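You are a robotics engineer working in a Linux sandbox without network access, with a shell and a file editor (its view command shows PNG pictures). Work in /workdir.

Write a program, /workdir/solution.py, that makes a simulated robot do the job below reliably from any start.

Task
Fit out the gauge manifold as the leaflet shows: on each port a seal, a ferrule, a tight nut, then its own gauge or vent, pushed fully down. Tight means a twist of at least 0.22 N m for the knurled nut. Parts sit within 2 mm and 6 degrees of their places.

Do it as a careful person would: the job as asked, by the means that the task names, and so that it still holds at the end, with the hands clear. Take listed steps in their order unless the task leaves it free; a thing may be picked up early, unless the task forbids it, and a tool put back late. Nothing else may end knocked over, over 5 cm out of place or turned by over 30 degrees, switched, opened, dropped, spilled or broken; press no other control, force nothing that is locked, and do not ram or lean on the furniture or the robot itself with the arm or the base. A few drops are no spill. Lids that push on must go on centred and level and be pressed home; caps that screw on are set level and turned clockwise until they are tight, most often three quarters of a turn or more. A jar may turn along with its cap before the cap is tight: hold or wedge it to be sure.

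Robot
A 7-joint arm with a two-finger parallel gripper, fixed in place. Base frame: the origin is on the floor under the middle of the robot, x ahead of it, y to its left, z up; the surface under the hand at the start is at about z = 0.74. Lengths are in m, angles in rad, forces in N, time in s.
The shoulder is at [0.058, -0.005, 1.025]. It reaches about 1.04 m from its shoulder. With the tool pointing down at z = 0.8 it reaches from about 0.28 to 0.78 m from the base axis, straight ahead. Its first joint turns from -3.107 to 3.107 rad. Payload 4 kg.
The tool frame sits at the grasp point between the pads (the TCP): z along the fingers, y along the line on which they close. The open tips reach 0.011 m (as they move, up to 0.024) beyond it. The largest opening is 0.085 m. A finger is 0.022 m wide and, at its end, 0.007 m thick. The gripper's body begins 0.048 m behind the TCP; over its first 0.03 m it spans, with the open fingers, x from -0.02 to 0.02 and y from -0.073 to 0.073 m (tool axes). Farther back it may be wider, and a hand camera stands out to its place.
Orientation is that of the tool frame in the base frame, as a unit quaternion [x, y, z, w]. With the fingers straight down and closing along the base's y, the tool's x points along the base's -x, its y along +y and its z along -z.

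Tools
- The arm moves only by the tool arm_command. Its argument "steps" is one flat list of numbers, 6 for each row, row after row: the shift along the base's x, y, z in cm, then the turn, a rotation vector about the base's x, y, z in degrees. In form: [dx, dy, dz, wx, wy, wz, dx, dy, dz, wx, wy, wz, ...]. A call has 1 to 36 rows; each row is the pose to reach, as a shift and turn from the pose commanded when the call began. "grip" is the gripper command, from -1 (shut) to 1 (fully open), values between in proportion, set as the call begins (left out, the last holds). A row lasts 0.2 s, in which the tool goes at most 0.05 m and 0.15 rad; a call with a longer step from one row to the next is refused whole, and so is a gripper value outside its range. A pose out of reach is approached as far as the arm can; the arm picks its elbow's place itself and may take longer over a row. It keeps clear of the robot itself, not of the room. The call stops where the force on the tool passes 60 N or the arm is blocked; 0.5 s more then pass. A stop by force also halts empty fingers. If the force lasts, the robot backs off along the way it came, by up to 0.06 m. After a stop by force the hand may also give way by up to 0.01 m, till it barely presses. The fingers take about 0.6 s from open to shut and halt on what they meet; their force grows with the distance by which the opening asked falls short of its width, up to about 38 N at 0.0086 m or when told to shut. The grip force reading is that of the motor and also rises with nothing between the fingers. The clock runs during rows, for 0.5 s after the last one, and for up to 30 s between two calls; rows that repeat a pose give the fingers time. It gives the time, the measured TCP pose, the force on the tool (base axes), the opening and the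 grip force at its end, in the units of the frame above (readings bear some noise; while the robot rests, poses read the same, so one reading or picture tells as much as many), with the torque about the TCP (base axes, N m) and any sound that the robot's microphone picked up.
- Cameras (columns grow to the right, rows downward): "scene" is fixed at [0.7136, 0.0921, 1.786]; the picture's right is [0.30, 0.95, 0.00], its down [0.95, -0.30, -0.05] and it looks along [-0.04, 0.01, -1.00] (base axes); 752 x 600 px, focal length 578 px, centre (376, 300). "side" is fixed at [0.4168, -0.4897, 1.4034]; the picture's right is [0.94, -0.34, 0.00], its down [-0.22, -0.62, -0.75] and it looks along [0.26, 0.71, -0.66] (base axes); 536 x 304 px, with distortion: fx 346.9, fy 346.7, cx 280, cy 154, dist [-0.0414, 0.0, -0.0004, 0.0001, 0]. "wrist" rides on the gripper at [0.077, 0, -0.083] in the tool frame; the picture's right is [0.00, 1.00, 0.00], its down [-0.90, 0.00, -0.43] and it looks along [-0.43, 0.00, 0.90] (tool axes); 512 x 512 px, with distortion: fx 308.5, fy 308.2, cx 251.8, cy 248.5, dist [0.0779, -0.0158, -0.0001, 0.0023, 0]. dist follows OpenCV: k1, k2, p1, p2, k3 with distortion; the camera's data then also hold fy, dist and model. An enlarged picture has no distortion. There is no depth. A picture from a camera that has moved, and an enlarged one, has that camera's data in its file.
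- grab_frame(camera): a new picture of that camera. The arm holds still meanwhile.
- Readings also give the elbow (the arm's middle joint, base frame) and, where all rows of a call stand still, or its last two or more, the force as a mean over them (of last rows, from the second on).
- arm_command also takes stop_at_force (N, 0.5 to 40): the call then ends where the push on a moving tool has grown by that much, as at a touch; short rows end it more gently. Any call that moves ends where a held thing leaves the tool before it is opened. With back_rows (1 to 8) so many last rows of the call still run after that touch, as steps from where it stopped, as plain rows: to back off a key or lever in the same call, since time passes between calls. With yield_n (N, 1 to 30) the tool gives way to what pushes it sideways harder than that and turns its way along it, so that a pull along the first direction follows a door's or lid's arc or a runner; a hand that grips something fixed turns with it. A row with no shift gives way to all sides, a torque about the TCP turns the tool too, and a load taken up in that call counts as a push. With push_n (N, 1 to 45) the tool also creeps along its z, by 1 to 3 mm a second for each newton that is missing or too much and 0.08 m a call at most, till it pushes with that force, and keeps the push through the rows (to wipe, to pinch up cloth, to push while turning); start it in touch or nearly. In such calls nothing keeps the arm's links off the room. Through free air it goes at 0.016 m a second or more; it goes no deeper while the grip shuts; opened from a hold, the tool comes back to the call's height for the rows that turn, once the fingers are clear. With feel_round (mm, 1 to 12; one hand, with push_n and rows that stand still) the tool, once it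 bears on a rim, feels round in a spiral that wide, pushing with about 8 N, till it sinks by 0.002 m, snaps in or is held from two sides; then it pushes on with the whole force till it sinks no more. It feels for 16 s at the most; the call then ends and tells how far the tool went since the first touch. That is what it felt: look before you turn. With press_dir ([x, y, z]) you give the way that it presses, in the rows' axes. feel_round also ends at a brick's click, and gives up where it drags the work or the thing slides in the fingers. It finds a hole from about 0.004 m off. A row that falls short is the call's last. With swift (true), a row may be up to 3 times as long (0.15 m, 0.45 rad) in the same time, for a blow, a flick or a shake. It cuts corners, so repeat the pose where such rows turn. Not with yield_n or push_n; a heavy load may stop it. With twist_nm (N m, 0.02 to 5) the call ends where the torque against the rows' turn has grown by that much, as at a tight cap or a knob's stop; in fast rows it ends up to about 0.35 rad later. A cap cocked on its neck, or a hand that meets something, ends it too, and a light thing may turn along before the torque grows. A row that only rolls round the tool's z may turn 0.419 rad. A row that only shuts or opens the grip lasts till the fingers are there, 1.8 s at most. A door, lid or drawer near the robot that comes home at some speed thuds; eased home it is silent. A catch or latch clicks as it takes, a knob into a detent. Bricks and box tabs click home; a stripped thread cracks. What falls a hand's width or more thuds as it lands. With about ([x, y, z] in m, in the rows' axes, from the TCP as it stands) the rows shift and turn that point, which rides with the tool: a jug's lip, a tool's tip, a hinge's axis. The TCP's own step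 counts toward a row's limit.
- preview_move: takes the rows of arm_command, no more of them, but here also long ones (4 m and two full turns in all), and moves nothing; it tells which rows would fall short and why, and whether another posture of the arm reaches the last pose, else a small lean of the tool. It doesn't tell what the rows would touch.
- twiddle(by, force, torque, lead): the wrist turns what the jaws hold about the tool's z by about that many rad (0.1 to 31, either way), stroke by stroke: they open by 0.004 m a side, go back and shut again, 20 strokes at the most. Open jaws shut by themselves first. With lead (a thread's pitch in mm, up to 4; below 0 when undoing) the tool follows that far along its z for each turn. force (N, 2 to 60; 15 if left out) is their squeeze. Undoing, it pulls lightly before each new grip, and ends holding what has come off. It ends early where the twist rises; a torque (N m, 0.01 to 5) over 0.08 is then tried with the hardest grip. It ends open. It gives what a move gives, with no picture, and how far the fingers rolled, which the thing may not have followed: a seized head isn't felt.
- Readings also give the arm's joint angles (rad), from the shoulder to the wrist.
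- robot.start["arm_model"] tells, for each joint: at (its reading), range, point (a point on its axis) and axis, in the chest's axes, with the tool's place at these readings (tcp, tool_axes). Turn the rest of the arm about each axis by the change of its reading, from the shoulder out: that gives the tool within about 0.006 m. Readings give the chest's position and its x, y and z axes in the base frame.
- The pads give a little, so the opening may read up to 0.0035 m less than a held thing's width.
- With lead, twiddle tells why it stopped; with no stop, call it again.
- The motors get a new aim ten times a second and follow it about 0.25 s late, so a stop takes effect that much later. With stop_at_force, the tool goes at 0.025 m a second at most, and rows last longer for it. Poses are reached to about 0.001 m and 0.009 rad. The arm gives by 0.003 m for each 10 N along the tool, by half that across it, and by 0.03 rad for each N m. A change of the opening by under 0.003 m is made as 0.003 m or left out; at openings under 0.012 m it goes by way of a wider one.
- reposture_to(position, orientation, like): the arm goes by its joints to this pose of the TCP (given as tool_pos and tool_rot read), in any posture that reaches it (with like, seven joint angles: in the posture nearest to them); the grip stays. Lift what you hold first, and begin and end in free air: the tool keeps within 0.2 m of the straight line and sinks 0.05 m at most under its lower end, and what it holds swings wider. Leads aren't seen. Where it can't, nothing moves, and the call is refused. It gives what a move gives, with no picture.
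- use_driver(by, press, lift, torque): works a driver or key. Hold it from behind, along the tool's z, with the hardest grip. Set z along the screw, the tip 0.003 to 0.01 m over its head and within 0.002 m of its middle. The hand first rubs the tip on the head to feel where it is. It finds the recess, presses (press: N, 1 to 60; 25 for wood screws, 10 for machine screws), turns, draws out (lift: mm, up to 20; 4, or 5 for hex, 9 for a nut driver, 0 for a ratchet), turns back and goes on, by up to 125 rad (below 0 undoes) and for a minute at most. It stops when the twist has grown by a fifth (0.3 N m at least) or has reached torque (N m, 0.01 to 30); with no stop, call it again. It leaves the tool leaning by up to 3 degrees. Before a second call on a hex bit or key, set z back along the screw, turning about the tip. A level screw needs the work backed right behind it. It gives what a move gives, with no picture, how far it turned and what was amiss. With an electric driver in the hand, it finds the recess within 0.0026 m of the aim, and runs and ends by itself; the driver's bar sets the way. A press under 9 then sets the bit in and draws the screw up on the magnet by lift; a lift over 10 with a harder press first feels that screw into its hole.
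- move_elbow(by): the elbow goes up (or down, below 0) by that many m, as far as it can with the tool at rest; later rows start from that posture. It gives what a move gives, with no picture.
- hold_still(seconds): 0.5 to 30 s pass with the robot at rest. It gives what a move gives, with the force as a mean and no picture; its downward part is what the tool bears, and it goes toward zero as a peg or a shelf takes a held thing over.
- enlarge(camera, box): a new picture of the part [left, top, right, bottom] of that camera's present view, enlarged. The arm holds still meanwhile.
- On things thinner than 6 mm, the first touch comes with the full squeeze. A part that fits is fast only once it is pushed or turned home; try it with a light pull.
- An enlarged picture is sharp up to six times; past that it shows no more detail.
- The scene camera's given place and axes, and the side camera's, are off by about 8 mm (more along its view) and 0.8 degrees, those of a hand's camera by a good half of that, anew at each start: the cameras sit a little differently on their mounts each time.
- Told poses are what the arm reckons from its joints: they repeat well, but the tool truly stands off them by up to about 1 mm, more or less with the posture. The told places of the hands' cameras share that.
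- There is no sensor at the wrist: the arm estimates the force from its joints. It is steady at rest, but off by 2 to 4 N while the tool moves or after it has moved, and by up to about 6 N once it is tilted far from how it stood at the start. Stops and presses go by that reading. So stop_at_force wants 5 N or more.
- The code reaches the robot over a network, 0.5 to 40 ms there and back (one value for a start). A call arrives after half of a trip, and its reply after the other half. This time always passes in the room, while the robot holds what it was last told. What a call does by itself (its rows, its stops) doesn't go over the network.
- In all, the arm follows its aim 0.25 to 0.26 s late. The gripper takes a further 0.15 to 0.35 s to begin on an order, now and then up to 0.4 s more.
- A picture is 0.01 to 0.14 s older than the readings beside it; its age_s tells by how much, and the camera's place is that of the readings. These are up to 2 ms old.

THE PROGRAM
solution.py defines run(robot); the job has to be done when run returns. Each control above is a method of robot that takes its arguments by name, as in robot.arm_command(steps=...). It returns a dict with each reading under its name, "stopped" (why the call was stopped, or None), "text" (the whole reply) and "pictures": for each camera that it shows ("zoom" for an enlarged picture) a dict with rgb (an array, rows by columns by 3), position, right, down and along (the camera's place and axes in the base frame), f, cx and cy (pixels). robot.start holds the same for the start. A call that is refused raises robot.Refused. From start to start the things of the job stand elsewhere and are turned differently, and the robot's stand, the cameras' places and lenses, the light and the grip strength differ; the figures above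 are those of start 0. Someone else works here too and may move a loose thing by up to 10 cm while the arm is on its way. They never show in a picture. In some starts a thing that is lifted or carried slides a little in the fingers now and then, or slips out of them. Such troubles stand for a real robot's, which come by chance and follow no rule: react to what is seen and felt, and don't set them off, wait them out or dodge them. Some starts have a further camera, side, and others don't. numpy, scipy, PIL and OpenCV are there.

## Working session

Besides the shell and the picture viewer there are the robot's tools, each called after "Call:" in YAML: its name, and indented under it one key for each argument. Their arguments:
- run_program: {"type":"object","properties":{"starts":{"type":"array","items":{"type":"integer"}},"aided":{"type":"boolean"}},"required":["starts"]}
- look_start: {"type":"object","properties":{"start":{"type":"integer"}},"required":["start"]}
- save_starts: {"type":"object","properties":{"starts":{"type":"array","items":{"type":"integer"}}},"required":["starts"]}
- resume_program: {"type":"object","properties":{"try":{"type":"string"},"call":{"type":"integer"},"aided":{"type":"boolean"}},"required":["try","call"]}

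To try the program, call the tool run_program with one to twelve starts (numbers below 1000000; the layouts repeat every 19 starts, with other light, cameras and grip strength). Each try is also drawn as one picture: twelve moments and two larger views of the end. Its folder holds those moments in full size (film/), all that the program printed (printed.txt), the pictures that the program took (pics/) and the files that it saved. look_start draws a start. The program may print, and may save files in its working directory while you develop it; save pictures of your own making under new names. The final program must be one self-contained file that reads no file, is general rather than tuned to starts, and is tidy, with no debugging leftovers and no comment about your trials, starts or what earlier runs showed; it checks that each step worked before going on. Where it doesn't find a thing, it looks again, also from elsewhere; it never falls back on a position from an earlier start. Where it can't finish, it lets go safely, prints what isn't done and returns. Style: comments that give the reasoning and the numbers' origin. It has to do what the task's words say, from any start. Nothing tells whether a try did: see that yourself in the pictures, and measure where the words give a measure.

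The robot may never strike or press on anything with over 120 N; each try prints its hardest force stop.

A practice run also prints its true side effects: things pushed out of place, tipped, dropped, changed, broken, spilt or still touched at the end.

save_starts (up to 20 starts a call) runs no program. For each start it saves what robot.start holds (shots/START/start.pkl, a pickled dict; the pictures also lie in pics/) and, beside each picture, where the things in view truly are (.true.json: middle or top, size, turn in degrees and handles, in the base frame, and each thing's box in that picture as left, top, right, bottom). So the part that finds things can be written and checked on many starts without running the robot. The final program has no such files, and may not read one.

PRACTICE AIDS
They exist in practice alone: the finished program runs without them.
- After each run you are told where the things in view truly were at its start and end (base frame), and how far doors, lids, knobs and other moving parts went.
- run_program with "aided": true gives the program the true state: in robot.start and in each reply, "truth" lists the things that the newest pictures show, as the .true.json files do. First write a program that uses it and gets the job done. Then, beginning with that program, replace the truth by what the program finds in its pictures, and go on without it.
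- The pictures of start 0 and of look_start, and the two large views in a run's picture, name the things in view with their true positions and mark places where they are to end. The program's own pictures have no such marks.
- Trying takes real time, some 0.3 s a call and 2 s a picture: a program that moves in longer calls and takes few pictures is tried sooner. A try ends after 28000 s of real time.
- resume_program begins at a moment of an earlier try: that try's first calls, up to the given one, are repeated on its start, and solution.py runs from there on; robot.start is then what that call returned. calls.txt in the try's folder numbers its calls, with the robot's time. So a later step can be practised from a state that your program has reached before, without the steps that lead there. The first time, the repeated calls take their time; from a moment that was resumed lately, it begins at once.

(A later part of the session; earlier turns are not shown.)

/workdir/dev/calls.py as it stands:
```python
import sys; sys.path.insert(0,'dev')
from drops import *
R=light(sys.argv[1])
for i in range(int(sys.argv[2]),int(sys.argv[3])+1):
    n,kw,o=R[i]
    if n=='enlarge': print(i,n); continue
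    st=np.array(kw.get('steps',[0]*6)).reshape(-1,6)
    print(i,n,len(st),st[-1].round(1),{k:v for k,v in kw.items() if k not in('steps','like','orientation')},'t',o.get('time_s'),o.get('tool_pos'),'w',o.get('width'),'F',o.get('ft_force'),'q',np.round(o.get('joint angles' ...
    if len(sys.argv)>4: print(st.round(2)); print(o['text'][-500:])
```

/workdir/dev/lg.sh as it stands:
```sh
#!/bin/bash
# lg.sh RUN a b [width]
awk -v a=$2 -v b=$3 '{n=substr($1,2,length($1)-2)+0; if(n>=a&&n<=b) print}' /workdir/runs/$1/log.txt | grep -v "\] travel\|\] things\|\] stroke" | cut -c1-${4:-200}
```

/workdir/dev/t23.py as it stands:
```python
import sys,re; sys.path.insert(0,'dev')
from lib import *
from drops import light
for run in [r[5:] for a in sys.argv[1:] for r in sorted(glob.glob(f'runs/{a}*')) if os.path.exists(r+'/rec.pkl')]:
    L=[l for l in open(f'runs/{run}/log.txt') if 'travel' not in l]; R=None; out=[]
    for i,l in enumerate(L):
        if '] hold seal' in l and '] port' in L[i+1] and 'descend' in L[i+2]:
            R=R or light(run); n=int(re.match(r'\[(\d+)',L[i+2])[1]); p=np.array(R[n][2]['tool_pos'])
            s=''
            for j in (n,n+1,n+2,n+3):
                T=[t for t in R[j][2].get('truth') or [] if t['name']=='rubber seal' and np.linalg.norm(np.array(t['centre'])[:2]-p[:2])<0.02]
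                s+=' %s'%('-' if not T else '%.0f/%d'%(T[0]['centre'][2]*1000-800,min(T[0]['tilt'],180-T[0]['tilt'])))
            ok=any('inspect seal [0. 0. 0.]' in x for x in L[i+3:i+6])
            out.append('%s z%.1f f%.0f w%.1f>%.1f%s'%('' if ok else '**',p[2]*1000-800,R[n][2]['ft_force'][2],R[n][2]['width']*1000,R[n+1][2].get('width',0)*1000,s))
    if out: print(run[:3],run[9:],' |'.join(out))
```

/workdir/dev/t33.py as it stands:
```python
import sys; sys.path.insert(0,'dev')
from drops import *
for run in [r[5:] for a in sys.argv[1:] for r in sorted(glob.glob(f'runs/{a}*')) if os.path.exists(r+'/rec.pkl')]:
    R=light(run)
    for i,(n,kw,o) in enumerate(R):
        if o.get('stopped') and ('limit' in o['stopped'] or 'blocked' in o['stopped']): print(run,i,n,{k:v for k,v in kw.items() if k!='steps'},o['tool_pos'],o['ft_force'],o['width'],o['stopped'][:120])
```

Call:
run_program:
  starts: [133,134,135,136,137,138,139,140,141,142,143,144]
  aided: true

```text
start 133: the program ran to its end; ended at 234 s after 135 calls; force stops 0; side effects: none; picture: runs/054_start133/film.png
truly, at the start (base frame, m): rubber seal middle [0.741, -0.128, 0.757], turned -98.0 degrees; brass ferrule middle [0.728, 0.136, 0.745], turned 113.0 degrees; thermal gauge middle [0.585, 0.206, 0.794], turned 79.0 degrees; rubber seal middle [0.749, -0.069, 0.757], turned -98.0 degrees; brass ferrule middle [0.511, 0.061, 0.745], turned -15.0 degrees; thermocouple gauge middle [0.634, 0.291, 0.793], turned 178.0 degrees; rubber seal middle [0.682, -0.12, 0.757], turned -98.0 degrees; brass ferrule middle [0.571, 0.437, 0.745], turned 134.0 degrees; cold cathode gauge middle [0.795, 0.562, 0.795], turned -150.0 degrees; rubber seal middle [0.69, -0.061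, 0.757], turned -98.0 degrees; brass ferrule middle [0.554, 0.274, 0.745], turned 85.0 degrees; vent fitting middle [0.812, 0.394, 0.786], turned 4.0 degrees; knurled nut middle [0.581, 0.083, 0.749], turned 25.0 degrees; knurled nut middle [0.777, 0.028, 0.749], turned -146.0 degrees; knurled nut middle [0.786, 0.15, 0.749], turned -101.0 degrees; knurled nut middle [0.575, -0.137, 0.749], turned -13.0 degrees
truly, at the end (base frame, m): rubber seal middle [0.685, 0.12, 0.811], turned -94.0 degrees; brass ferrule middle [0.728, 0.136, 0.745], turned 113.0 degrees; thermal gauge middle [0.585, 0.206, 0.794], turned 79.0 degrees; rubber seal middle [0.685, 0.2, 0.811], turned -43.0 degrees; brass ferrule middle [0.511, 0.061, 0.745], turned -15.0 degrees; thermocouple gauge middle [0.634, 0.291, 0.793], turned 178.0 degrees; rubber seal middle [0.685, 0.04, 0.811], turned -93.0 degrees; brass ferrule middle [0.571, 0.437, 0.745], turned 134.0 degrees; cold cathode gauge middle [0.795, 0.562, 0.795], turned -150.0 degrees; rubber seal middle [0.685, 0.28, 0.811], turned -21.0 degrees; brass ferrule middle [0.554, 0.274, 0.745], turned 85.0 degrees; vent fitting middle [0.812, 0.394, 0.786], turned 4.0 degrees; knurled nut middle [0.581, 0.083, 0.749], turned 25.0 degrees; knurled nut middle [0.777, 0.028, 0.749], turned -146.0 degrees; knurled nut middle [0.786, 0.15, 0.749], turned -101.0 degrees; knurled nut middle [0.575, -0.137, 0.749], turned -13.0 degrees
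Not done on port 1 from the end cap: ferrule, nut, tightening, vent fitting
Not done on port 2 from the end cap: ferrule, nut, tightening, cold cathode gauge
Not done on port 3 from the end cap: ferrule, nut, tightening, thermocouple gauge
Not done on port 4 from the end cap: ferrule, nut, tightening, thermal gauge
calls 135 wall 257

start 134: the program ran to its end; ended at 162 s after 100 calls; force stops 0; side effects: none; picture: runs/054_start134/film.png
truly, at the start (base frame, m): rubber seal middle [0.644, -0.123, 0.757], turned -124.0 degrees; brass ferrule middle [0.633, 0.076, 0.745], turned -145.0 degrees; thermal gauge middle [0.671, 0.284, 0.794], turned 43.0 degrees; rubber seal middle [0.678, -0.073, 0.757], turned -124.0 degrees; brass ferrule middle [0.687, 0.142, 0.745], turned -100.0 degrees; thermocouple gauge middle [0.766, 0.567, 0.793], turned 91.0 degrees; rubber seal middle [0.595, -0.089, 0.757], turned -124.0 degrees; brass ferrule middle [0.452, 0.607, 0.745], turned 88.0 degrees; cold cathode gauge middle [0.625, 0.462, 0.795], turned -105.0 degrees; rubber seal middle [0.629, -0.039, 0.757], turned -124.0 degrees; brass ferrule middle [0.418, 0.119, 0.745], turned -125.0 degrees; vent fitting middle [0.402, 0.415, 0.786], turned 146.0 degrees; knurled nut middle [0.474, 0.449, 0.749], turned -63.0 degrees; knurled nut middle [0.496, 0.269, 0.749], turned -69.0 degrees; knurled nut middle [0.459, -0.074, 0.749], turned -170.0 degrees; knurled nut middle [0.423, 0.013, 0.749], turned 77.0 degrees
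truly, at the end (base frame, m): rubber seal middle [0.585, 0.38, 0.811], turned -70.0 degrees; brass ferrule middle [0.633, 0.076, 0.745], turned -145.0 degrees; thermal gauge middle [0.671, 0.284, 0.794], turned 43.0 degrees; rubber seal middle [0.585, 0.3, 0.811], turned -81.0 degrees; brass ferrule middle [0.687, 0.142, 0.745], turned -100.0 degrees; thermocouple gauge middle [0.766, 0.567, 0.793], turned 91.0 degrees; rubber seal middle [0.585, 0.219, 0.811], turned -78.0 degrees; brass ferrule middle [0.452, 0.607, 0.745], turned 88.0 degrees; cold cathode gauge middle [0.625, 0.462, 0.795], turned -105.0 degrees; rubber seal middle [0.585, 0.14, 0.811], turned -95.0 degrees; brass ferrule middle [0.418, 0.119, 0.745], turned -125.0 degrees; vent fitting middle [0.402, 0.415, 0.786], turned 146.0 degrees; knurled nut middle [0.474, 0.449, 0.749], turned -63.0 degrees; knurled nut middle [0.496, 0.269, 0.749], turned -69.0 degrees; knurled nut middle [0.459, -0.074, 0.749], turned -170.0 degrees; knurled nut middle [0.423, 0.013, 0.749], turned 77.0 degrees
Not done on port 1 from the end cap: ferrule, nut, tightening, vent fitting
Not done on port 2 from the end cap: ferrule, nut, tightening, cold cathode gauge
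Not done on port 3 from the end cap: ferrule, nut, tightening, thermocouple gauge
Not done on port 4 from the end cap: ferrule, nut, tightening, thermal gauge
calls 100 wall 173

start 135: the program ran to its end; ended at 161 s after 100 calls; force stops 0; side effects: none; picture: runs/054_start135/film.png
truly, at the start (base frame, m): rubber seal middle [0.702, -0.128, 0.757], turned -98.0 degrees; brass ferrule middle [0.422, 0.264, 0.745], turned 147.0 degrees; thermal gauge middle [0.691, 0.646, 0.794], turned 3.0 degrees; rubber seal middle [0.711, -0.069, 0.757], turned -98.0 degrees; brass ferrule middle [0.572, -0.065, 0.745], turned 161.0 degrees; thermocouple gauge middle [0.518, 0.265, 0.793], turned 33.0 degrees; rubber seal middle [0.643, -0.12, 0.757], turned -98.0 degrees; brass ferrule middle [0.468, 0.203, 0.745], turned 25.0 degrees; cold cathode gauge middle [0.809, 0.632, 0.795], turned 105.0 degrees; rubber seal middle [0.651, -0.06, 0.757], turned -98.0 degrees; brass ferrule middle [0.553, 0.412, 0.745], turned 172.0 degrees; vent fitting middle [0.542, 0.216, 0.754], turned 111.0 degrees; knurled nut middle [0.58, 0.026, 0.749], turned 101.0 degrees; knurled nut middle [0.726, 0.014, 0.749], turned 23.0 degrees; knurled nut middle [0.495, 0.12, 0.749], turned 173.0 degrees; knurled nut middle [0.542, -0.195, 0.749], turned 93.0 degrees
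truly, at the end (base frame, m): rubber seal middle [0.635, 0.329, 0.811], turned -67.0 degrees; brass ferrule middle [0.422, 0.264, 0.745], turned 147.0 degrees; thermal gauge middle [0.691, 0.646, 0.794], turned 3.0 degrees; rubber seal middle [0.635, 0.17, 0.811], turned -92.0 degrees; brass ferrule middle [0.572, -0.065, 0.745], turned 161.0 degrees; thermocouple gauge middle [0.518, 0.265, 0.793], turned 33.0 degrees; rubber seal middle [0.635, 0.249, 0.811], turned -81.0 degrees; brass ferrule middle [0.468, 0.203, 0.745], turned 25.0 degrees; cold cathode gauge middle [0.809, 0.632, 0.795], turned 105.0 degrees; rubber seal middle [0.635, 0.09, 0.811], turned -91.0 degrees; brass ferrule middle [0.553, 0.412, 0.745], turned 172.0 degrees; vent fitting middle [0.542, 0.216, 0.754], turned 111.0 degrees; knurled nut middle [0.58, 0.026, 0.749], turned 101.0 degrees; knurled nut middle [0.726, 0.014, 0.749], turned 23.0 degrees; knurled nut middle [0.495, 0.12, 0.749], turned 173.0 degrees; knurled nut middle [0.542, -0.195, 0.749], turned 93.0 degrees
Not done on port 1 from the end cap: ferrule, nut, tightening, vent fitting
Not done on port 2 from the end cap: ferrule, nut, tightening, cold cathode gauge
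Not done on port 3 from the end cap: ferrule, nut, tightening, thermocouple gauge
Not done on port 4 from the end cap: ferrule, nut, tightening, thermal gauge
calls 100 wall 171

start 136: the program ran to its end; ended at 161 s after 102 calls; force stops 0; side effects: none; picture: runs/054_start136/film.png
truly, at the start (base frame, m): rubber seal middle [0.357, -0.568, 0.757], turned -114.0 degrees; brass ferrule middle [0.44, -0.596, 0.745], turned -49.0 degrees; thermal gauge middle [0.844, -0.1, 0.794], turned 40.0 degrees; rubber seal middle [0.381, -0.514, 0.757], turned -114.0 degrees; brass ferrule middle [0.663, -0.26, 0.745], turned -14.0 degrees; thermocouple gauge middle [0.506, -0.257, 0.793], turned -128.0 degrees; rubber seal middle [0.302, -0.544, 0.757], turned -114.0 degrees; brass ferrule middle [0.503, -0.17, 0.745], turned 84.0 degrees; cold cathode gauge middle [0.614, -0.118, 0.795], turned -138.0 degrees; rubber seal middle [0.326, -0.489, 0.757], turned -114.0 degrees; brass ferrule middle [0.677, 0.014, 0.745], turned 135.0 degrees; vent fitting middle [0.6, -0.395, 0.786], turned -26.0 degrees; knurled nut middle [0.475, -0.321, 0.749], turned 120.0 degrees; knurled nut middle [0.403, -0.253, 0.749], turned -31.0 degrees; knurled nut middle [0.344, -0.369, 0.749], turned 110.0 degrees; knurled nut middle [0.256, -0.398, 0.749], turned -4.0 degrees
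truly, at the end (base frame, m): rubber seal middle [0.498, -0.4, 0.811], turned -117.0 degrees; brass ferrule middle [0.44, -0.596, 0.745], turned -49.0 degrees; thermal gauge middle [0.844, -0.1, 0.794], turned 40.0 degrees; rubber seal middle [0.612, -0.286, 0.811], turned -21.0 degrees; brass ferrule middle [0.663, -0.26, 0.745], turned -14.0 degrees; thermocouple gauge middle [0.506, -0.257, 0.793], turned -128.0 degrees; rubber seal middle [0.555, -0.343, 0.811], turned -117.0 degrees; brass ferrule middle [0.503, -0.17, 0.745], turned 84.0 degrees; cold cathode gauge middle [0.614, -0.118, 0.795], turned -138.0 degrees; rubber seal middle [0.442, -0.456, 0.811], turned -117.0 degrees; brass ferrule middle [0.677, 0.014, 0.745], turned 135.0 degrees; vent fitting middle [0.6, -0.395, 0.786], turned -26.0 degrees; knurled nut middle [0.475, -0.321, 0.749], turned 120.0 degrees; knurled nut middle [0.403, -0.253, 0.749], turned -31.0 degrees; knurled nut middle [0.344, -0.369, 0.749], turned 110.0 degrees; knurled nut middle [0.256, -0.398, 0.749], turned -4.0 degrees
Not done on port 1 from the end cap: ferrule, nut, tightening, vent fitting
Not done on port 2 from the end cap: ferrule, nut, tightening, cold cathode gauge
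Not done on port 3 from the end cap: ferrule, nut, tightening, thermocouple gauge
Not done on port 4 from the end cap: ferrule, nut, tightening, thermal gauge
calls 102 wall 180

start 137: the program ran to its end; ended at 215 s after 125 calls; force stops 1, the hardest at 60 N; side effects: none; picture: runs/054_start137/film.png
truly, at the start (base frame, m): rubber seal middle [0.579, -0.179, 0.757], turned -79.0 degrees; brass ferrule middle [0.411, 0.183, 0.745], turned 1.0 degrees; thermal gauge middle [0.39, 0.252, 0.794], turned -89.0 degrees; rubber seal middle [0.568, -0.12, 0.757], turned -79.0 degrees; brass ferrule middle [0.688, 0.05, 0.745], turned -10.0 degrees; thermocouple gauge middle [0.471, 0.528, 0.793], turned 74.0 degrees; rubber seal middle [0.52, -0.19, 0.757], turned -79.0 degrees; brass ferrule middle [0.354, 0.002, 0.745], turned -81.0 degrees; cold cathode gauge middle [0.56, 0.429, 0.795], turned 167.0 degrees; rubber seal middle [0.509, -0.131, 0.757], turned -79.0 degrees; brass ferrule middle [0.436, 0.056, 0.745], turned -11.0 degrees; vent fitting middle [0.491, 0.051, 0.786], turned -114.0 degrees; knurled nut middle [0.424, -0.111, 0.749], turned -78.0 degrees; knurled nut middle [0.682, -0.07, 0.749], turned -85.0 degrees; knurled nut middle [0.489, 0.174, 0.749], turned 139.0 degrees; knurled nut middle [0.479, -0.036, 0.749], turned -76.0 degrees
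truly, at the end (base frame, m): rubber seal middle [0.585, 0.07, 0.811], turned -79.0 degrees; brass ferrule middle [0.411, 0.183, 0.745], turned 1.0 degrees; thermal gauge middle [0.39, 0.252, 0.794], turned -89.0 degrees; rubber seal middle [0.585, 0.229, 0.811], turned -36.0 degrees; brass ferrule middle [0.688, 0.05, 0.745], turned -10.0 degrees; thermocouple gauge middle [0.471, 0.528, 0.793], turned 74.0 degrees; rubber seal middle [0.585, 0.15, 0.811], turned -79.0 degrees; brass ferrule middle [0.354, 0.002, 0.745], turned -81.0 degrees; cold cathode gauge middle [0.56, 0.429, 0.795], turned 167.0 degrees; rubber seal middle [0.585, -0.011, 0.811], turned -74.0 degrees; brass ferrule middle [0.436, 0.056, 0.745], turned -11.0 degrees; vent fitting middle [0.491, 0.051, 0.786], turned -114.0 degrees; knurled nut middle [0.424, -0.111, 0.749], turned -78.0 degrees; knurled nut middle [0.682, -0.07, 0.749], turned -85.0 degrees; knurled nut middle [0.489, 0.174, 0.749], turned 139.0 degrees; knurled nut middle [0.479, -0.036, 0.749], turned -76.0 degrees
Not done on port 1 from the end cap: ferrule, nut, tightening, vent fitting
Not done on port 2 from the end cap: ferrule, nut, tightening, cold cathode gauge
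Not done on port 3 from the end cap: ferrule, nut, tightening, thermocouple gauge
Not done on port 4 from the end cap: ferrule, nut, tightening, thermal gauge
calls 125 wall 239

start 138: the program ran to its end; ended at 163 s after 104 calls; force stops 0; side effects: none; picture: runs/054_start138/film.png
truly, at the start (base frame, m): rubber seal middle [0.684, -0.02, 0.757], turned -67.0 degrees; brass ferrule middle [0.518, 0.404, 0.745], turned -134.0 degrees; thermal gauge middle [0.5, 0.313, 0.794], turned -74.0 degrees; rubber seal middle [0.661, 0.035, 0.757], turned -67.0 degrees; brass ferrule middle [0.674, 0.223, 0.745], turned -33.0 degrees; thermocouple gauge middle [0.731, 0.253, 0.793], turned -19.0 degrees; rubber seal middle [0.629, -0.044, 0.757], turned -67.0 degrees; brass ferrule middle [0.61, 0.686, 0.745], turned 123.0 degrees; cold cathode gauge middle [0.484, 0.513, 0.795], turned -116.0 degrees; rubber seal middle [0.605, 0.011, 0.757], turned -67.0 degrees; brass ferrule middle [0.755, 0.587, 0.745], turned -171.0 degrees; vent fitting middle [0.421, 0.324, 0.786], turned 111.0 degrees; knurled nut middle [0.686, 0.116, 0.749], turned -146.0 degrees; knurled nut middle [0.517, -0.073, 0.749], turned 29.0 degrees; knurled nut middle [0.477, 0.194, 0.749], turned -145.0 degrees; knurled nut middle [0.692, -0.133, 0.749], turned 149.0 degrees
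truly, at the end (base frame, m): rubber seal middle [0.635, 0.219, 0.811], turned -69.0 degrees; brass ferrule middle [0.518, 0.404, 0.745], turned -134.0 degrees; thermal gauge middle [0.5, 0.313, 0.794], turned -74.0 degrees; rubber seal middle [0.635, 0.38, 0.811], turned -9.0 degrees; brass ferrule middle [0.674, 0.223, 0.745], turned -33.0 degrees; thermocouple gauge middle [0.731, 0.253, 0.793], turned -19.0 degrees; rubber seal middle [0.635, 0.299, 0.811], turned -69.0 degrees; brass ferrule middle [0.61, 0.686, 0.745], turned 123.0 degrees; cold cathode gauge middle [0.484, 0.513, 0.795], turned -116.0 degrees; rubber seal middle [0.635, 0.139, 0.811], turned -72.0 degrees; brass ferrule middle [0.755, 0.587, 0.745], turned -171.0 degrees; vent fitting middle [0.421, 0.324, 0.786], turned 111.0 degrees; knurled nut middle [0.686, 0.116, 0.749], turned -146.0 degrees; knurled nut middle [0.517, -0.073, 0.749], turned 29.0 degrees; knurled nut middle [0.477, 0.194, 0.749], turned -145.0 degrees; knurled nut middle [0.692, -0.133, 0.749], turned 149.0 degrees
Not done on port 1 from the end cap: ferrule, nut, tightening, vent fitting
Not done on port 2 from the end cap: ferrule, nut, tightening, cold cathode gauge
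Not done on port 3 from the end cap: ferrule, nut, tightening, thermocouple gauge
Not done on port 4 from the end cap: ferrule, nut, tightening, thermal gauge
calls 104 wall 183

start 139: the program ran to its end; ended at 160 s after 100 calls; force stops 0; side effects: none; picture: runs/054_start139/film.png
truly, at the start (base frame, m): rubber seal middle [0.689, -0.144, 0.757], turned -88.0 degrees; brass ferrule middle [0.441, 0.326, 0.745], turned -93.0 degrees; thermal gauge middle [0.497, 0.139, 0.794], turned -160.0 degrees; rubber seal middle [0.687, -0.084, 0.757], turned -88.0 degrees; brass ferrule middle [0.529, 0.355, 0.745], turned 4.0 degrees; thermocouple gauge middle [0.457, 0.38, 0.793], turned 127.0 degrees; rubber seal middle [0.629, -0.146, 0.757], turned -88.0 degrees; brass ferrule middle [0.583, 0.217, 0.745], turned 151.0 degrees; cold cathode gauge middle [0.832, 0.526, 0.795], turned 167.0 degrees; rubber seal middle [0.627, -0.086, 0.757], turned -88.0 degrees; brass ferrule middle [0.724, 0.374, 0.745], turned 67.0 degrees; vent fitting middle [0.479, 0.223, 0.786], turned -152.0 degrees; knurled nut middle [0.725, 0.162, 0.749], turned -108.0 degrees; knurled nut middle [0.526, -0.117, 0.749], turned 66.0 degrees; knurled nut middle [0.581, 0.033, 0.749], turned -144.0 degrees; knurled nut middle [0.673, -0.013, 0.749], turned 13.0 degrees
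truly, at the end (base frame, m): rubber seal middle [0.635, 0.33, 0.811], turned -67.0 degrees; brass ferrule middle [0.441, 0.326, 0.745], turned -93.0 degrees; thermal gauge middle [0.497, 0.139, 0.794], turned -160.0 degrees; rubber seal middle [0.635, 0.17, 0.811], turned -89.0 degrees; brass ferrule middle [0.529, 0.355, 0.745], turned 4.0 degrees; thermocouple gauge middle [0.457, 0.38, 0.793], turned 127.0 degrees; rubber seal middle [0.635, 0.249, 0.811], turned -80.0 degrees; brass ferrule middle [0.583, 0.217, 0.745], turned 151.0 degrees; cold cathode gauge middle [0.832, 0.526, 0.795], turned 167.0 degrees; rubber seal middle [0.635, 0.09, 0.811], turned -88.0 degrees; brass ferrule middle [0.724, 0.374, 0.745], turned 67.0 degrees; vent fitting middle [0.479, 0.223, 0.786], turned -152.0 degrees; knurled nut middle [0.725, 0.162, 0.749], turned -108.0 degrees; knurled nut middle [0.526, -0.117, 0.749], turned 66.0 degrees; knurled nut middle [0.581, 0.033, 0.749], turned -144.0 degrees; knurled nut middle [0.673, -0.013, 0.749], turned 13.0 degrees
Not done on port 1 from the end cap: ferrule, nut, tightening, vent fitting
Not done on port 2 from the end cap: ferrule, nut, tightening, cold cathode gauge
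Not done on port 3 from the end cap: ferrule, nut, tightening, thermocouple gauge
Not done on port 4 from the end cap: ferrule, nut, tightening, thermal gauge
calls 100 wall 175

start 140: the program ran to its end; ended at 189 s after 119 calls; force stops 0; side effects: none; picture: runs/054_start140/film.png
truly, at the start (base frame, m): rubber seal middle [0.65, -0.107, 0.757], turned -114.0 degrees; brass ferrule middle [0.715, 0.207, 0.745], turned 180.0 degrees; thermal gauge middle [0.686, 0.384, 0.794], turned 75.0 degrees; rubber seal middle [0.675, -0.052, 0.757], turned -114.0 degrees; brass ferrule middle [0.518, 0.18, 0.745], turned 27.0 degrees; thermocouple gauge middle [0.787, 0.623, 0.793], turned -18.0 degrees; rubber seal middle [0.595, -0.082, 0.757], turned -114.0 degrees; brass ferrule middle [0.512, 0.375, 0.745], turned 62.0 degrees; cold cathode gauge middle [0.533, 0.541, 0.795], turned -112.0 degrees; rubber seal middle [0.62, -0.028, 0.757], turned -114.0 degrees; brass ferrule middle [0.449, 0.408, 0.745], turned 38.0 degrees; vent fitting middle [0.603, 0.693, 0.786], turned -112.0 degrees; knurled nut middle [0.463, 0.29, 0.749], turned 151.0 degrees; knurled nut middle [0.506, -0.116, 0.749], turned 151.0 degrees; knurled nut middle [0.56, 0.24, 0.749], turned 19.0 degrees; knurled nut middle [0.474, 0.094, 0.749], turned -164.0 degrees
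truly, at the end (base frame, m): rubber seal middle [0.635, 0.38, 0.811], turned -70.0 degrees; brass ferrule middle [0.715, 0.207, 0.745], turned 180.0 degrees; thermal gauge middle [0.686, 0.384, 0.794], turned 75.0 degrees; rubber seal middle [0.635, 0.3, 0.811], turned -76.0 degrees; brass ferrule middle [0.518, 0.18, 0.745], turned 27.0 degrees; thermocouple gauge middle [0.787, 0.623, 0.793], turned -18.0 degrees; rubber seal middle [0.635, 0.219, 0.811], turned -91.0 degrees; brass ferrule middle [0.512, 0.375, 0.745], turned 62.0 degrees; cold cathode gauge middle [0.533, 0.541, 0.795], turned -112.0 degrees; rubber seal middle [0.635, 0.14, 0.811], turned -80.0 degrees; brass ferrule middle [0.449, 0.408, 0.745], turned 38.0 degrees; vent fitting middle [0.603, 0.693, 0.786], turned -112.0 degrees; knurled nut middle [0.463, 0.29, 0.749], turned 151.0 degrees; knurled nut middle [0.506, -0.116, 0.749], turned 151.0 degrees; knurled nut middle [0.56, 0.24, 0.749], turned 19.0 degrees; knurled nut middle [0.474, 0.094, 0.749], turned -164.0 degrees
Not done on port 1 from the end cap: ferrule, nut, tightening, vent fitting
Not done on port 2 from the end cap: ferrule, nut, tightening, cold cathode gauge
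Not done on port 3 from the end cap: ferrule, nut, tightening, thermocouple gauge
Not done on port 4 from the end cap: ferrule, nut, tightening, thermal gauge
calls 119 wall 204

start 141: the program ran to its end; ended at 172 s after 108 calls; force stops 0; side effects: none; picture: runs/054_start141/film.png
truly, at the start (base frame, m): rubber seal middle [0.303, -0.507, 0.757], turned -164.0 degrees; brass ferrule middle [0.618, -0.319, 0.745], turned 78.0 degrees; thermal gauge middle [0.44, -0.12, 0.794], turned -170.0 degrees; rubber seal middle [0.361, -0.491, 0.757], turned -164.0 degrees; brass ferrule middle [0.603, 0.015, 0.745], turned 28.0 degrees; thermocouple gauge middle [0.726, -0.164, 0.793], turned -10.0 degrees; rubber seal middle [0.287, -0.45, 0.757], turned -164.0 degrees; brass ferrule middle [0.695, -0.282, 0.745], turned -15.0 degrees; cold cathode gauge middle [0.701, 0.109, 0.795], turned 66.0 degrees; rubber seal middle [0.345, -0.433, 0.757], turned -164.0 degrees; brass ferrule middle [0.863, 0.033, 0.745], turned 115.0 degrees; vent fitting middle [0.645, 0.05, 0.786], turned -56.0 degrees; knurled nut middle [0.515, -0.049, 0.749], turned -58.0 degrees; knurled nut middle [0.516, -0.438, 0.749], turned 34.0 degrees; knurled nut middle [0.248, -0.284, 0.749], turned 166.0 degrees; knurled nut middle [0.512, -0.237, 0.749], turned -92.0 degrees
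truly, at the end (base frame, m): rubber seal middle [0.647, -0.18, 0.811], turned -120.0 degrees; brass ferrule middle [0.618, -0.319, 0.745], turned 78.0 degrees; thermal gauge middle [0.44, -0.12, 0.794], turned -170.0 degrees; rubber seal middle [0.534, -0.293, 0.811], turned -140.0 degrees; brass ferrule middle [0.603, 0.015, 0.745], turned 28.0 degrees; thermocouple gauge middle [0.726, -0.164, 0.793], turned -10.0 degrees; rubber seal middle [0.59, -0.237, 0.811], turned -130.0 degrees; brass ferrule middle [0.695, -0.282, 0.745], turned -15.0 degrees; cold cathode gauge middle [0.701, 0.109, 0.795], turned 66.0 degrees; rubber seal middle [0.477, -0.35, 0.811], turned -152.0 degrees; brass ferrule middle [0.863, 0.033, 0.745], turned 115.0 degrees; vent fitting middle [0.645, 0.05, 0.786], turned -56.0 degrees; knurled nut middle [0.515, -0.049, 0.749], turned -58.0 degrees; knurled nut middle [0.516, -0.438, 0.749], turned 34.0 degrees; knurled nut middle [0.248, -0.284, 0.749], turned 166.0 degrees; knurled nut middle [0.512, -0.237, 0.749], turned -92.0 degrees
Not done on port 1 from the end cap: ferrule, nut, tightening, vent fitting
Not done on port 2 from the end cap: ferrule, nut, tightening, cold cathode gauge
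Not done on port 3 from the end cap: ferrule, nut, tightening, thermocouple gauge
Not done on port 4 from the end cap: ferrule, nut, tightening, thermal gauge
calls 108 wall 190

start 142: the program ran to its end; ended at 161 s after 100 calls; force stops 0; side effects: none; picture: runs/054_start142/film.png
truly, at the start (base frame, m): rubber seal middle [0.732, -0.23, 0.757], turned -77.0 degrees; brass ferrule middle [0.6, 0.011, 0.745], turned -89.0 degrees; thermal gauge middle [0.693, 0.35, 0.794], turned -173.0 degrees; rubber seal middle [0.719, -0.171, 0.757], turned -77.0 degrees; brass ferrule middle [0.754, 0.297, 0.745], turned 123.0 degrees; thermocouple gauge middle [0.493, 0.288, 0.793], turned -170.0 degrees; rubber seal middle [0.674, -0.243, 0.757], turned -77.0 degrees; brass ferrule middle [0.768, 0.156, 0.745], turned -41.0 degrees; cold cathode gauge middle [0.869, 0.441, 0.795], turned -90.0 degrees; rubber seal middle [0.66, -0.185, 0.757], turned -77.0 degrees; brass ferrule middle [0.631, 0.287, 0.745], turned -85.0 degrees; vent fitting middle [0.599, 0.372, 0.786], turned 10.0 degrees; knurled nut middle [0.546, 0.016, 0.749], turned 11.0 degrees; knurled nut middle [0.507, -0.142, 0.749], turned 40.0 degrees; knurled nut middle [0.562, -0.058, 0.749], turned 20.0 degrees; knurled nut middle [0.755, -0.064, 0.749], turned -35.0 degrees
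truly, at the end (base frame, m): rubber seal middle [0.685, 0.149, 0.811], turned -79.0 degrees; brass ferrule middle [0.6, 0.011, 0.745], turned -89.0 degrees; thermal gauge middle [0.693, 0.35, 0.794], turned -173.0 degrees; rubber seal middle [0.685, -0.01, 0.811], turned -80.0 degrees; brass ferrule middle [0.754, 0.297, 0.745], turned 123.0 degrees; thermocouple gauge middle [0.493, 0.288, 0.793], turned -170.0 degrees; rubber seal middle [0.685, 0.23, 0.811], turned -80.0 degrees; brass ferrule middle [0.768, 0.156, 0.745], turned -41.0 degrees; cold cathode gauge middle [0.869, 0.441, 0.795], turned -90.0 degrees; rubber seal middle [0.685, 0.07, 0.811], turned -76.0 degrees; brass ferrule middle [0.631, 0.287, 0.745], turned -85.0 degrees; vent fitting middle [0.599, 0.372, 0.786], turned 10.0 degrees; knurled nut middle [0.546, 0.016, 0.749], turned 11.0 degrees; knurled nut middle [0.507, -0.142, 0.749], turned 40.0 degrees; knurled nut middle [0.562, -0.058, 0.749], turned 20.0 degrees; knurled nut middle [0.755, -0.064, 0.749], turned -35.0 degrees
Not done on port 1 from the end cap: ferrule, nut, tightening, vent fitting
Not done on port 2 from the end cap: ferrule, nut, tightening, cold cathode gauge
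Not done on port 3 from the end cap: ferrule, nut, tightening, thermocouple gauge
Not done on port 4 from the end cap: ferrule, nut, tightening, thermal gauge
calls 100 wall 179

start 143: the program ran to its end; ended at 159 s after 100 calls; force stops 0; side effects: none; picture: runs/054_start143/film.png
truly, at the start (base frame, m): rubber seal middle [0.674, -0.267, 0.757], turned -77.0 degrees; brass ferrule middle [0.53, 0.326, 0.745], turned 81.0 degrees; thermal gauge middle [0.758, 0.216, 0.794], turned 149.0 degrees; rubber seal middle [0.66, -0.209, 0.757], turned -77.0 degrees; brass ferrule middle [0.596, 0.065, 0.745], turned 21.0 degrees; thermocouple gauge middle [0.476, 0.046, 0.793], turned 165.0 degrees; rubber seal middle [0.616, -0.281, 0.757], turned -77.0 degrees; brass ferrule middle [0.77, 0.057, 0.745], turned -173.0 degrees; cold cathode gauge middle [0.56, 0.138, 0.795], turned 76.0 degrees; rubber seal middle [0.602, -0.223, 0.757], turned -77.0 degrees; brass ferrule middle [0.821, 0.427, 0.745], turned -154.0 degrees; vent fitting middle [0.821, 0.364, 0.786], turned 72.0 degrees; knurled nut middle [0.548, -0.07, 0.749], turned 34.0 degrees; knurled nut middle [0.582, 0.238, 0.749], turned -29.0 degrees; knurled nut middle [0.805, -0.32, 0.749], turned 141.0 degrees; knurled nut middle [0.497, -0.186, 0.749], turned 109.0 degrees
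truly, at the end (base frame, m): rubber seal middle [0.685, 0.099, 0.811], turned -79.0 degrees; brass ferrule middle [0.53, 0.326, 0.745], turned 81.0 degrees; thermal gauge middle [0.758, 0.216, 0.794], turned 149.0 degrees; rubber seal middle [0.685, -0.06, 0.811], turned -79.0 degrees; brass ferrule middle [0.596, 0.065, 0.745], turned 21.0 degrees; thermocouple gauge middle [0.476, 0.046, 0.793], turned 165.0 degrees; rubber seal middle [0.685, 0.18, 0.811], turned -78.0 degrees; brass ferrule middle [0.77, 0.057, 0.745], turned -173.0 degrees; cold cathode gauge middle [0.56, 0.138, 0.795], turned 76.0 degrees; rubber seal middle [0.685, 0.019, 0.811], turned -77.0 degrees; brass ferrule middle [0.821, 0.427, 0.745], turned -154.0 degrees; vent fitting middle [0.821, 0.364, 0.786], turned 72.0 degrees; knurled nut middle [0.548, -0.07, 0.749], turned 34.0 degrees; knurled nut middle [0.582, 0.238, 0.749], turned -29.0 degrees; knurled nut middle [0.805, -0.32, 0.749], turned 141.0 degrees; knurled nut middle [0.497, -0.186, 0.749], turned 109.0 degrees
Not done on port 1 from the end cap: ferrule, nut, tightening, vent fitting
Not done on port 2 from the end cap: ferrule, nut, tightening, cold cathode gauge
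Not done on port 3 from the end cap: ferrule, nut, tightening, thermocouple gauge
Not done on port 4 from the end cap: ferrule, nut, tightening, thermal gauge
calls 100 wall 178

start 144: the program ran to its end; ended at 158 s after 102 calls; force stops 0; side effects: none; picture: runs/054_start144/film.png
truly, at the start (base frame, m): rubber seal middle [0.642, -0.217, 0.757], turned -93.0 degrees; brass ferrule middle [0.629, 0.117, 0.745], turned -102.0 degrees; thermal gauge middle [0.659, 0.309, 0.794], turned 102.0 degrees; rubber seal middle [0.644, -0.157, 0.757], turned -93.0 degrees; brass ferrule middle [0.489, 0.114, 0.745], turned 121.0 degrees; thermocouple gauge middle [0.489, 0.478, 0.793], turned 53.0 degrees; rubber seal middle [0.582, -0.214, 0.757], turned -93.0 degrees; brass ferrule middle [0.396, 0.302, 0.745], turned 70.0 degrees; cold cathode gauge middle [0.458, 0.312, 0.795], turned -94.0 degrees; rubber seal middle [0.585, -0.154, 0.757], turned -93.0 degrees; brass ferrule middle [0.466, -0.004, 0.745], turned 132.0 degrees; vent fitting middle [0.785, 0.376, 0.786], turned 1.0 degrees; knurled nut middle [0.52, -0.074, 0.749], turned -10.0 degrees; knurled nut middle [0.563, 0.292, 0.749], turned 34.0 degrees; knurled nut middle [0.481, 0.246, 0.749], turned -174.0 degrees; knurled nut middle [0.481, -0.185, 0.749], turned -20.0 degrees
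truly, at the end (base frame, m): rubber seal middle [0.585, 0.23, 0.811], turned -80.0 degrees; brass ferrule middle [0.629, 0.117, 0.745], turned -102.0 degrees; thermal gauge middle [0.659, 0.309, 0.794], turned 102.0 degrees; rubber seal middle [0.585, -0.01, 0.811], turned -90.0 degrees; brass ferrule middle [0.489, 0.114, 0.745], turned 121.0 degrees; thermocouple gauge middle [0.489, 0.478, 0.793], turned 53.0 degrees; rubber seal middle [0.585, 0.15, 0.811], turned -90.0 degrees; brass ferrule middle [0.396, 0.302, 0.745], turned 70.0 degrees; cold cathode gauge middle [0.458, 0.312, 0.795], turned -94.0 degrees; rubber seal middle [0.585, 0.07, 0.811], turned -101.0 degrees; brass ferrule middle [0.466, -0.004, 0.745], turned 132.0 degrees; vent fitting middle [0.785, 0.376, 0.786], turned 1.0 degrees; knurled nut middle [0.52, -0.074, 0.749], turned -10.0 degrees; knurled nut middle [0.563, 0.292, 0.749], turned 34.0 degrees; knurled nut middle [0.481, 0.246, 0.749], turned -174.0 degrees; knurled nut middle [0.481, -0.185, 0.749], turned -20.0 degrees
Not done on port 1 from the end cap: ferrule, nut, tightening, vent fitting
Not done on port 2 from the end cap: ferrule, nut, tightening, cold cathode gauge
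Not done on port 3 from the end cap: ferrule, nut, tightening, thermocouple gauge
Not done on port 4 from the end cap: ferrule, nut, tightening, thermal gauge
calls 102 wall 176
```

```bash
cd /workdir; python3 dev/t23.py 054; grep -E "TROUBLE|STOP|glimpse|set aside|feel |unwind|tight False|pinch" runs/054_start*/log.txt | cut -c1-200; python3 dev/t33.py 054 2>&1 | tail
```

```text
054 133 ** z40.7 f1 w12.9>17.1 19/1 12/73 17/75 17/75 | z41.2 f-0 w12.9>16.3 19/2 11/0 11/0 11/0 | z40.8 f-1 w12.9>16.7 19/2 11/0 11/0 11/0 | z41.2 f0 w12.5>15.6 19/2 11/0 11/0 11/0 | z41.6 f-1 w12.9>16.7 19/2 11/0 11/0 11/0
054 134  z39.8 f1 w13.2>16.8 19/2 11/0 11/0 11/0 | z39.9 f3 w12.8>15.6 19/2 11/0 11/0 11/0 | z39.9 f0 w12.8>16.0 19/2 11/0 11/0 11/0 | z39.5 f1 w12.8>16.0 19/2 11/0 11/0 11/0
054 135  z40.4 f-0 w13.3>17.3 19/1 11/0 11/0 11/0 | z40.2 f0 w13.3>17.3 19/1 11/0 11/0 11/0 | z39.9 f1 w13.3>16.9 19/0 11/0 11/0 11/0 | z40.4 f1 w13.3>16.9 20/0 11/0 11/0 11/0
054 136  z40.4 f-0 w13.1>16.0 19/0 11/0 11/0 11/0 | z40.7 f-0 w13.1>16.0 19/2 11/0 11/0 11/0 | z40.5 f-0 w13.1>16.0 19/0 11/0 11/0 11/0 | z41.7 f-1 w12.8>16.0 19/0 11/0 11/0 11/0
054 137  z40.8 f1 w13.3>16.4 19/0 11/0 11/0 11/0 | z41.3 f1 w13.3>16.4 19/0 11/0 11/0 11/0 | z40.8 f1 w13.3>17.0 19/0 11/0 11/0 11/0 | z42.0 f3 w13.3>16.4 20/0 11/0 11/0 11/0
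054 138  z40.4 f2 w13.6>16.7 19/1 11/0 11/0 11/0 | z40.5 f0 w13.3>16.4 19/1 11/0 11/0 11/0 | z40.3 f1 w13.3>16.4 19/0 11/0 11/0 11/0 | z41.1 f-0 w13.3>16.4 19/1 11/0 11/0 11/0
054 139  z40.4 f-0 w13.7>17.5 19/0 11/0 11/0 11/0 | z40.5 f-1 w13.3>16.4 19/1 11/0 11/0 11/0 | z40.6 f-1 w13.7>17.5 19/0 11/0 11/0 11/0 | z40.8 f-1 w13.3>17.2 18/0 11/0 11/0 11/0
054 140  z40.6 f1 w13.1>16.1 19/0 11/0 11/0 11/0 | z41.0 f-0 w13.1>16.1 19/0 11/0 11/0 11/0 | z40.8 f2 w13.1>16.1 20/2 11/0 11/0 11/0 | z40.3 f-0 w13.1>16.1 19/1 11/0 11/0 11/0
054 141  z40.7 f2 w13.2>16.8 19/2 11/0 11/0 11/0 | z40.9 f1 w12.7>16.0 19/2 11/0 11/0 11/0 | z40.7 f1 w12.7>16.0 18/2 11/0 11/0 11/0 | z41.2 f0 w12.7>16.0 19/2 11/0 11/0 11/0
054 142  z41.1 f2 w12.7>16.8 19/2 11/0 11/0 11/0 | z40.5 f1 w12.7>16.8 19/2 11/0 11/0 11/0 | z40.3 f3 w12.7>15.6 19/2 11/0 11/0 11/0 | z40.6 f3 w12.7>16.8 19/1 11/0 11/0 11/0
054 143  z40.4 f2 w12.9>16.8 19/0 11/0 11/0 11/0 | z40.3 f4 w12.9>16.8 19/2 11/0 11/0 11/0 | z40.4 f1 w12.9>16.8 19/1 10/0 11/0 11/0 | z40.5 f1 w12.9>16.8 19/1 11/0 11/0 11/0
054 144  z40.5 f0 w13.7>17.5 19/0 11/0 11/0 11/0 | z40.8 f-1 w13.2>16.3 19/0 11/0 11/0 11/0 | z40.3 f1 w13.7>17.5 19/0 11/0 11/0 11/0 | z40.6 f2 w13.2>16.3 19/0 11/0 11/0 11/0
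runs/054_start133/log.txt:[54] pinch 0.0023 38.5 [ 1.3 -0.7  0.3]
runs/054_start137/log.txt:[88] TROUBLE the fingers missed the seal
runs/054_start137/log.txt:[98] pinch 0.0133 28.1 [-1.   0.8  4.9]
runs/054_start138/log.txt:[33] glimpse [0.4801 0.3075 0.7603]
runs/054_start140/log.txt:[56] STOP [  56.5932 -134.2444   -6.1022] 10 [ 0.08  0.81 -0.12  1.13  0.1   1.2  -0.38] [ 0.14  0.8   0.    1.13  0.    1.2  -0.32] [-0.1, 0.6, -0.7] stopped in row 5: the h
runs/054_start140/log.txt:[56] TROUBLE stopped in row 5: the held thing left the tool; the commanded pose is now the measured one
runs/054_start141/log.txt:[37] glimpse [0.7049 0.101  0.7658]
054_start137 88 arm_command {'grip': -0.9105882352941177} [0.5686, -0.1196, 0.7806] [-1.1, 0.8, 1.5] 0.0043 stopped in row 1: the force on the tool passed its limit at 60 N (the readings are from after the stop); the commanded p
```

```bash
cd /workdir; ls runs/054_start137 | grep -v -E "^(p|d)[0-9]{4}|state_"; cat dev/t33.py; python3 dev/calls.py 054_start137 84 90; python3 dev/calls.py 054_start137 88 88 v | tail -5; dev/lg.sh 054_start137 80 100
```

```text
calls.txt
film
film.png
fits.pkl
log.txt
pics
printed.txt
rec.pkl
solution.py
import sys; sys.path.insert(0,'dev')
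from drops import *
for run in [r[5:] for a in sys.argv[1:] for r in sorted(glob.glob(f'runs/{a}*')) if os.path.exists(r+'/rec.pkl')]:
    R=light(run)
    for i,(n,kw,o) in enumerate(R):
        if o.get('stopped') and ('limit' in o['stopped'] or 'blocked' in o['stopped']): print(run,i,n,{k:v for k,v in kw.items() if k!='steps'},o['tool_pos'],o['ft_force'],o['width'],o['stopped'][:120])
84 enlarge
85 arm_command 12 [ 0.1  0.1 -8.9 -0.  -0.  30. ] {'grip': -0.15294117647058825} t 136.7 [0.5703, -0.1194, 0.8003] w 0.036 F [-1.0, 1.3, 2.2] q [-0.27  0.78 -0.06  1.55  0.06  0.81  0.88] 
86 enlarge
87 arm_command 11 [-0.1 -0.1 -2.2  0.   0.   0.1] {'stop_at_force': 7} t 139.5 [0.5688, -0.1196, 0.7788] w 0.036 F [-0.2, 0.9, 0.5] q [-0.27  0.81 -0.06  1.57  0.07  0.76  0.88] 
88 arm_command 1 [0 0 0 0 0 0] {'grip': -0.9105882352941177} t 141.1 [0.5686, -0.1196, 0.7806] w 0.0043 F [-1.1, 0.8, 1.5] q [-0.26  0.81 -0.06  1.57  0.07  0.76  0.88] stopped in row 1: the force on the tool passed its limit at 
89 arm_command 1 [0 0 0 0 0 0] {'grip': -0.15294117647058825} t 142.0 [0.5694, -0.1204, 0.782] w 0.036 F [0.1, 0.7, 0.1] q [-0.27  0.8  -0.06  1.57  0.07  0.76  0.88] 
90 arm_command 8 [ 0.1  0.  10.9  0.4  0.4 -0.3] {} t 144.2 [0.5704, -0.1199, 0.8908] w 0.036 F [-0.5, 0.4, 0.4] q [-0.28  0.65 -0.08  1.45  0.05  1.04  0.89] 
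joints allow a turn about the tool's z of: [4.887, -2.967]
chest position: [-0.0003, -0.0001, 1.0249]
chest axes: [[1.0, 0.0, 0.0003], [0.0, 1.0, 0.0], [-0.0003, 0.0, 1.0]]
stops so far: 1, the hardest at 60 N
stopped in row 1: the force on the tool passed its limit at 60 N (the readings are from after the stop); the commanded pose is now the measured one
[82] seal 1 0
[82] inspect seal [0. 0. 0.]
[82] ===== seal 3
[82] plan seal [ 0.5689 -0.1206  0.7578] tilt 0 higher 0 room 5.712 25.57 cost 0.9367
[84] plan seal [ 0.5702 -0.1194  0.7578] tilt 0 higher 0 room 9.568 25.57 cost 0.9165
[86] measure seal [ 0.5688 -0.1201  0.7558] [-1.3437 -0.6719  0.    ] 3.175 
[87] descend [-0.0195  0.4651  0.0453] [-0.2  0.9  0.5] 
[88] grip 0.0043 0.8 [-1.1  0.8  1.5]
[88] TROUBLE the fingers missed the seal
[94] strays seal [(array([ 0.5905, -0.1594,  0.7468]), -106, np.False_)]
[94] righting seal [ 0.5905 -0.1594  0.7468] steep False flip False rise 2 [0. 0. 0.] tilt 0 0 seat [0.3852 0.3698 0.7418] 3.601
[94] righting seal [ 0.5905 -0.1594  0.7468] steep False flip False rise 2 [0. 0. 0.] tilt 0 0 seat [0.4651 0.4699 0.7418] 3.601
[94] righting seal [ 0.5905 -0.1594  0.7468] steep False flip False rise 2 [0.007 0.    0.   ] tilt 0 0 seat [0.3852 0.3698 0.7418] 4.536
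[94] righting seal [ 0.5905 -0.1594  0.7468] steep False flip False rise 2 [0.007 0.    0.   ] tilt 0 0 seat [0.4651 0.4699 0.7418] 4.536
[94] righting seal [ 0.5905 -0.1594  0.7468] steep False flip False rise 4 [0. 0. 0.] tilt 0 0 seat [0.3852 0.3698 0.7418] 3.783
[94] righting seal [ 0.5905 -0.1594  0.7468] steep False flip False rise 4 [0. 0. 0.] tilt 0 0 seat [0.4651 0.4699 0.7418] 3.783
[94] righting seal [ 0.5905 -0.1594  0.7468] steep False flip False rise 4 [0.007 0.    0.   ] tilt 0 0 seat [0.3852 0.3698 0.7418] 4.786
[94] righting seal [ 0.5905 -0.1594  0.7468] steep False flip False rise 4 [0.007 0.    0.   ] tilt 0 0 seat [0.4651 0.4699 0.7418] 4.786
[94] righting seal [ 0.5905 -0.1594  0.7468] steep False flip False rise 6 [0. 0. 0.] tilt 0 0 seat [0.3852 0.3698 0.7418] 4.624
[94] righting seal [ 0.5905 -0.1594  0.7468] steep False flip False rise 6 [0. 0. 0.] tilt 0 0 seat [0.4651 0.4699 0.7418] 4.624
[97] descend [ 0.3316 -0.7069  1.2557] [-0.4  1.2  3.9] 
[98] pinch 0.0133 28.1 [-1.   0.8  4.9]
```

```bash
cd /workdir; grep -l "passed its limit" runs/*/calls.txt | wc -l; grep -h -o "passed its limit at [0-9]* N" runs/*/calls.txt runs/*/log.txt | sort | uniq -c; head -5 runs/054_start137/calls.txt; cat dev/t28.py
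```

```text
0
      6 passed its limit at 60 N
1 7.9 s reposture_to
2 8.0 s enlarge
3 9.8 s arm_command
4 9.8 s enlarge
5 9.8 s enlarge
import sys,re; sys.path.insert(0,'dev')
from lib import *
from drops import light
for run in [r[5:] for a in sys.argv[1:] for r in sorted(glob.glob(f'runs/{a}*')) if os.path.exists(r+'/log.txt')]:
    L=[l for l in open(f'runs/{run}/log.txt') if 'travel' not in l]; R=None
    for i,l in enumerate(L):
        if '] pinch' in l or 'missed the fallen seal' in l:
            r=[x for x in L[:i] if 'righting' in x]
            if not r or 'righting seal' not in r[-1]: continue
            R=R or light(run); n=int(re.match(r'\[(\d+)',l)[1]); p=np.array(R[n-1][2].get('tool_pos') or R[n][2]['tool_pos'])
            def T(j):
                q=[o for _,_,o in R[:j+1] if o.get('tool_pos')][-1]['tool_pos']
                t=[t for t in R[min(j,len(R)-1)][2].get('truth') or [] if t['name']=='rubber seal']
                t=min(t,key=lambda t:np.linalg.norm(np.array(t['centre'])[:2]-q[:2]),default=None)
                return '-' if not t or np.linalg.norm(np.array(t['centre'])[:2]-q[:2])>0.07 else '%.0f/%d'%(t['centre'][2]*1000-740,min(t['tilt'],180-t['tilt']))
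            print(run,n,re.search(r'steep (\w+)',r[-1])[1],l.split()[1:3],[T(j) for j in (n-4,n-1,n,n+1,n+4,n+7,n+9)])
```

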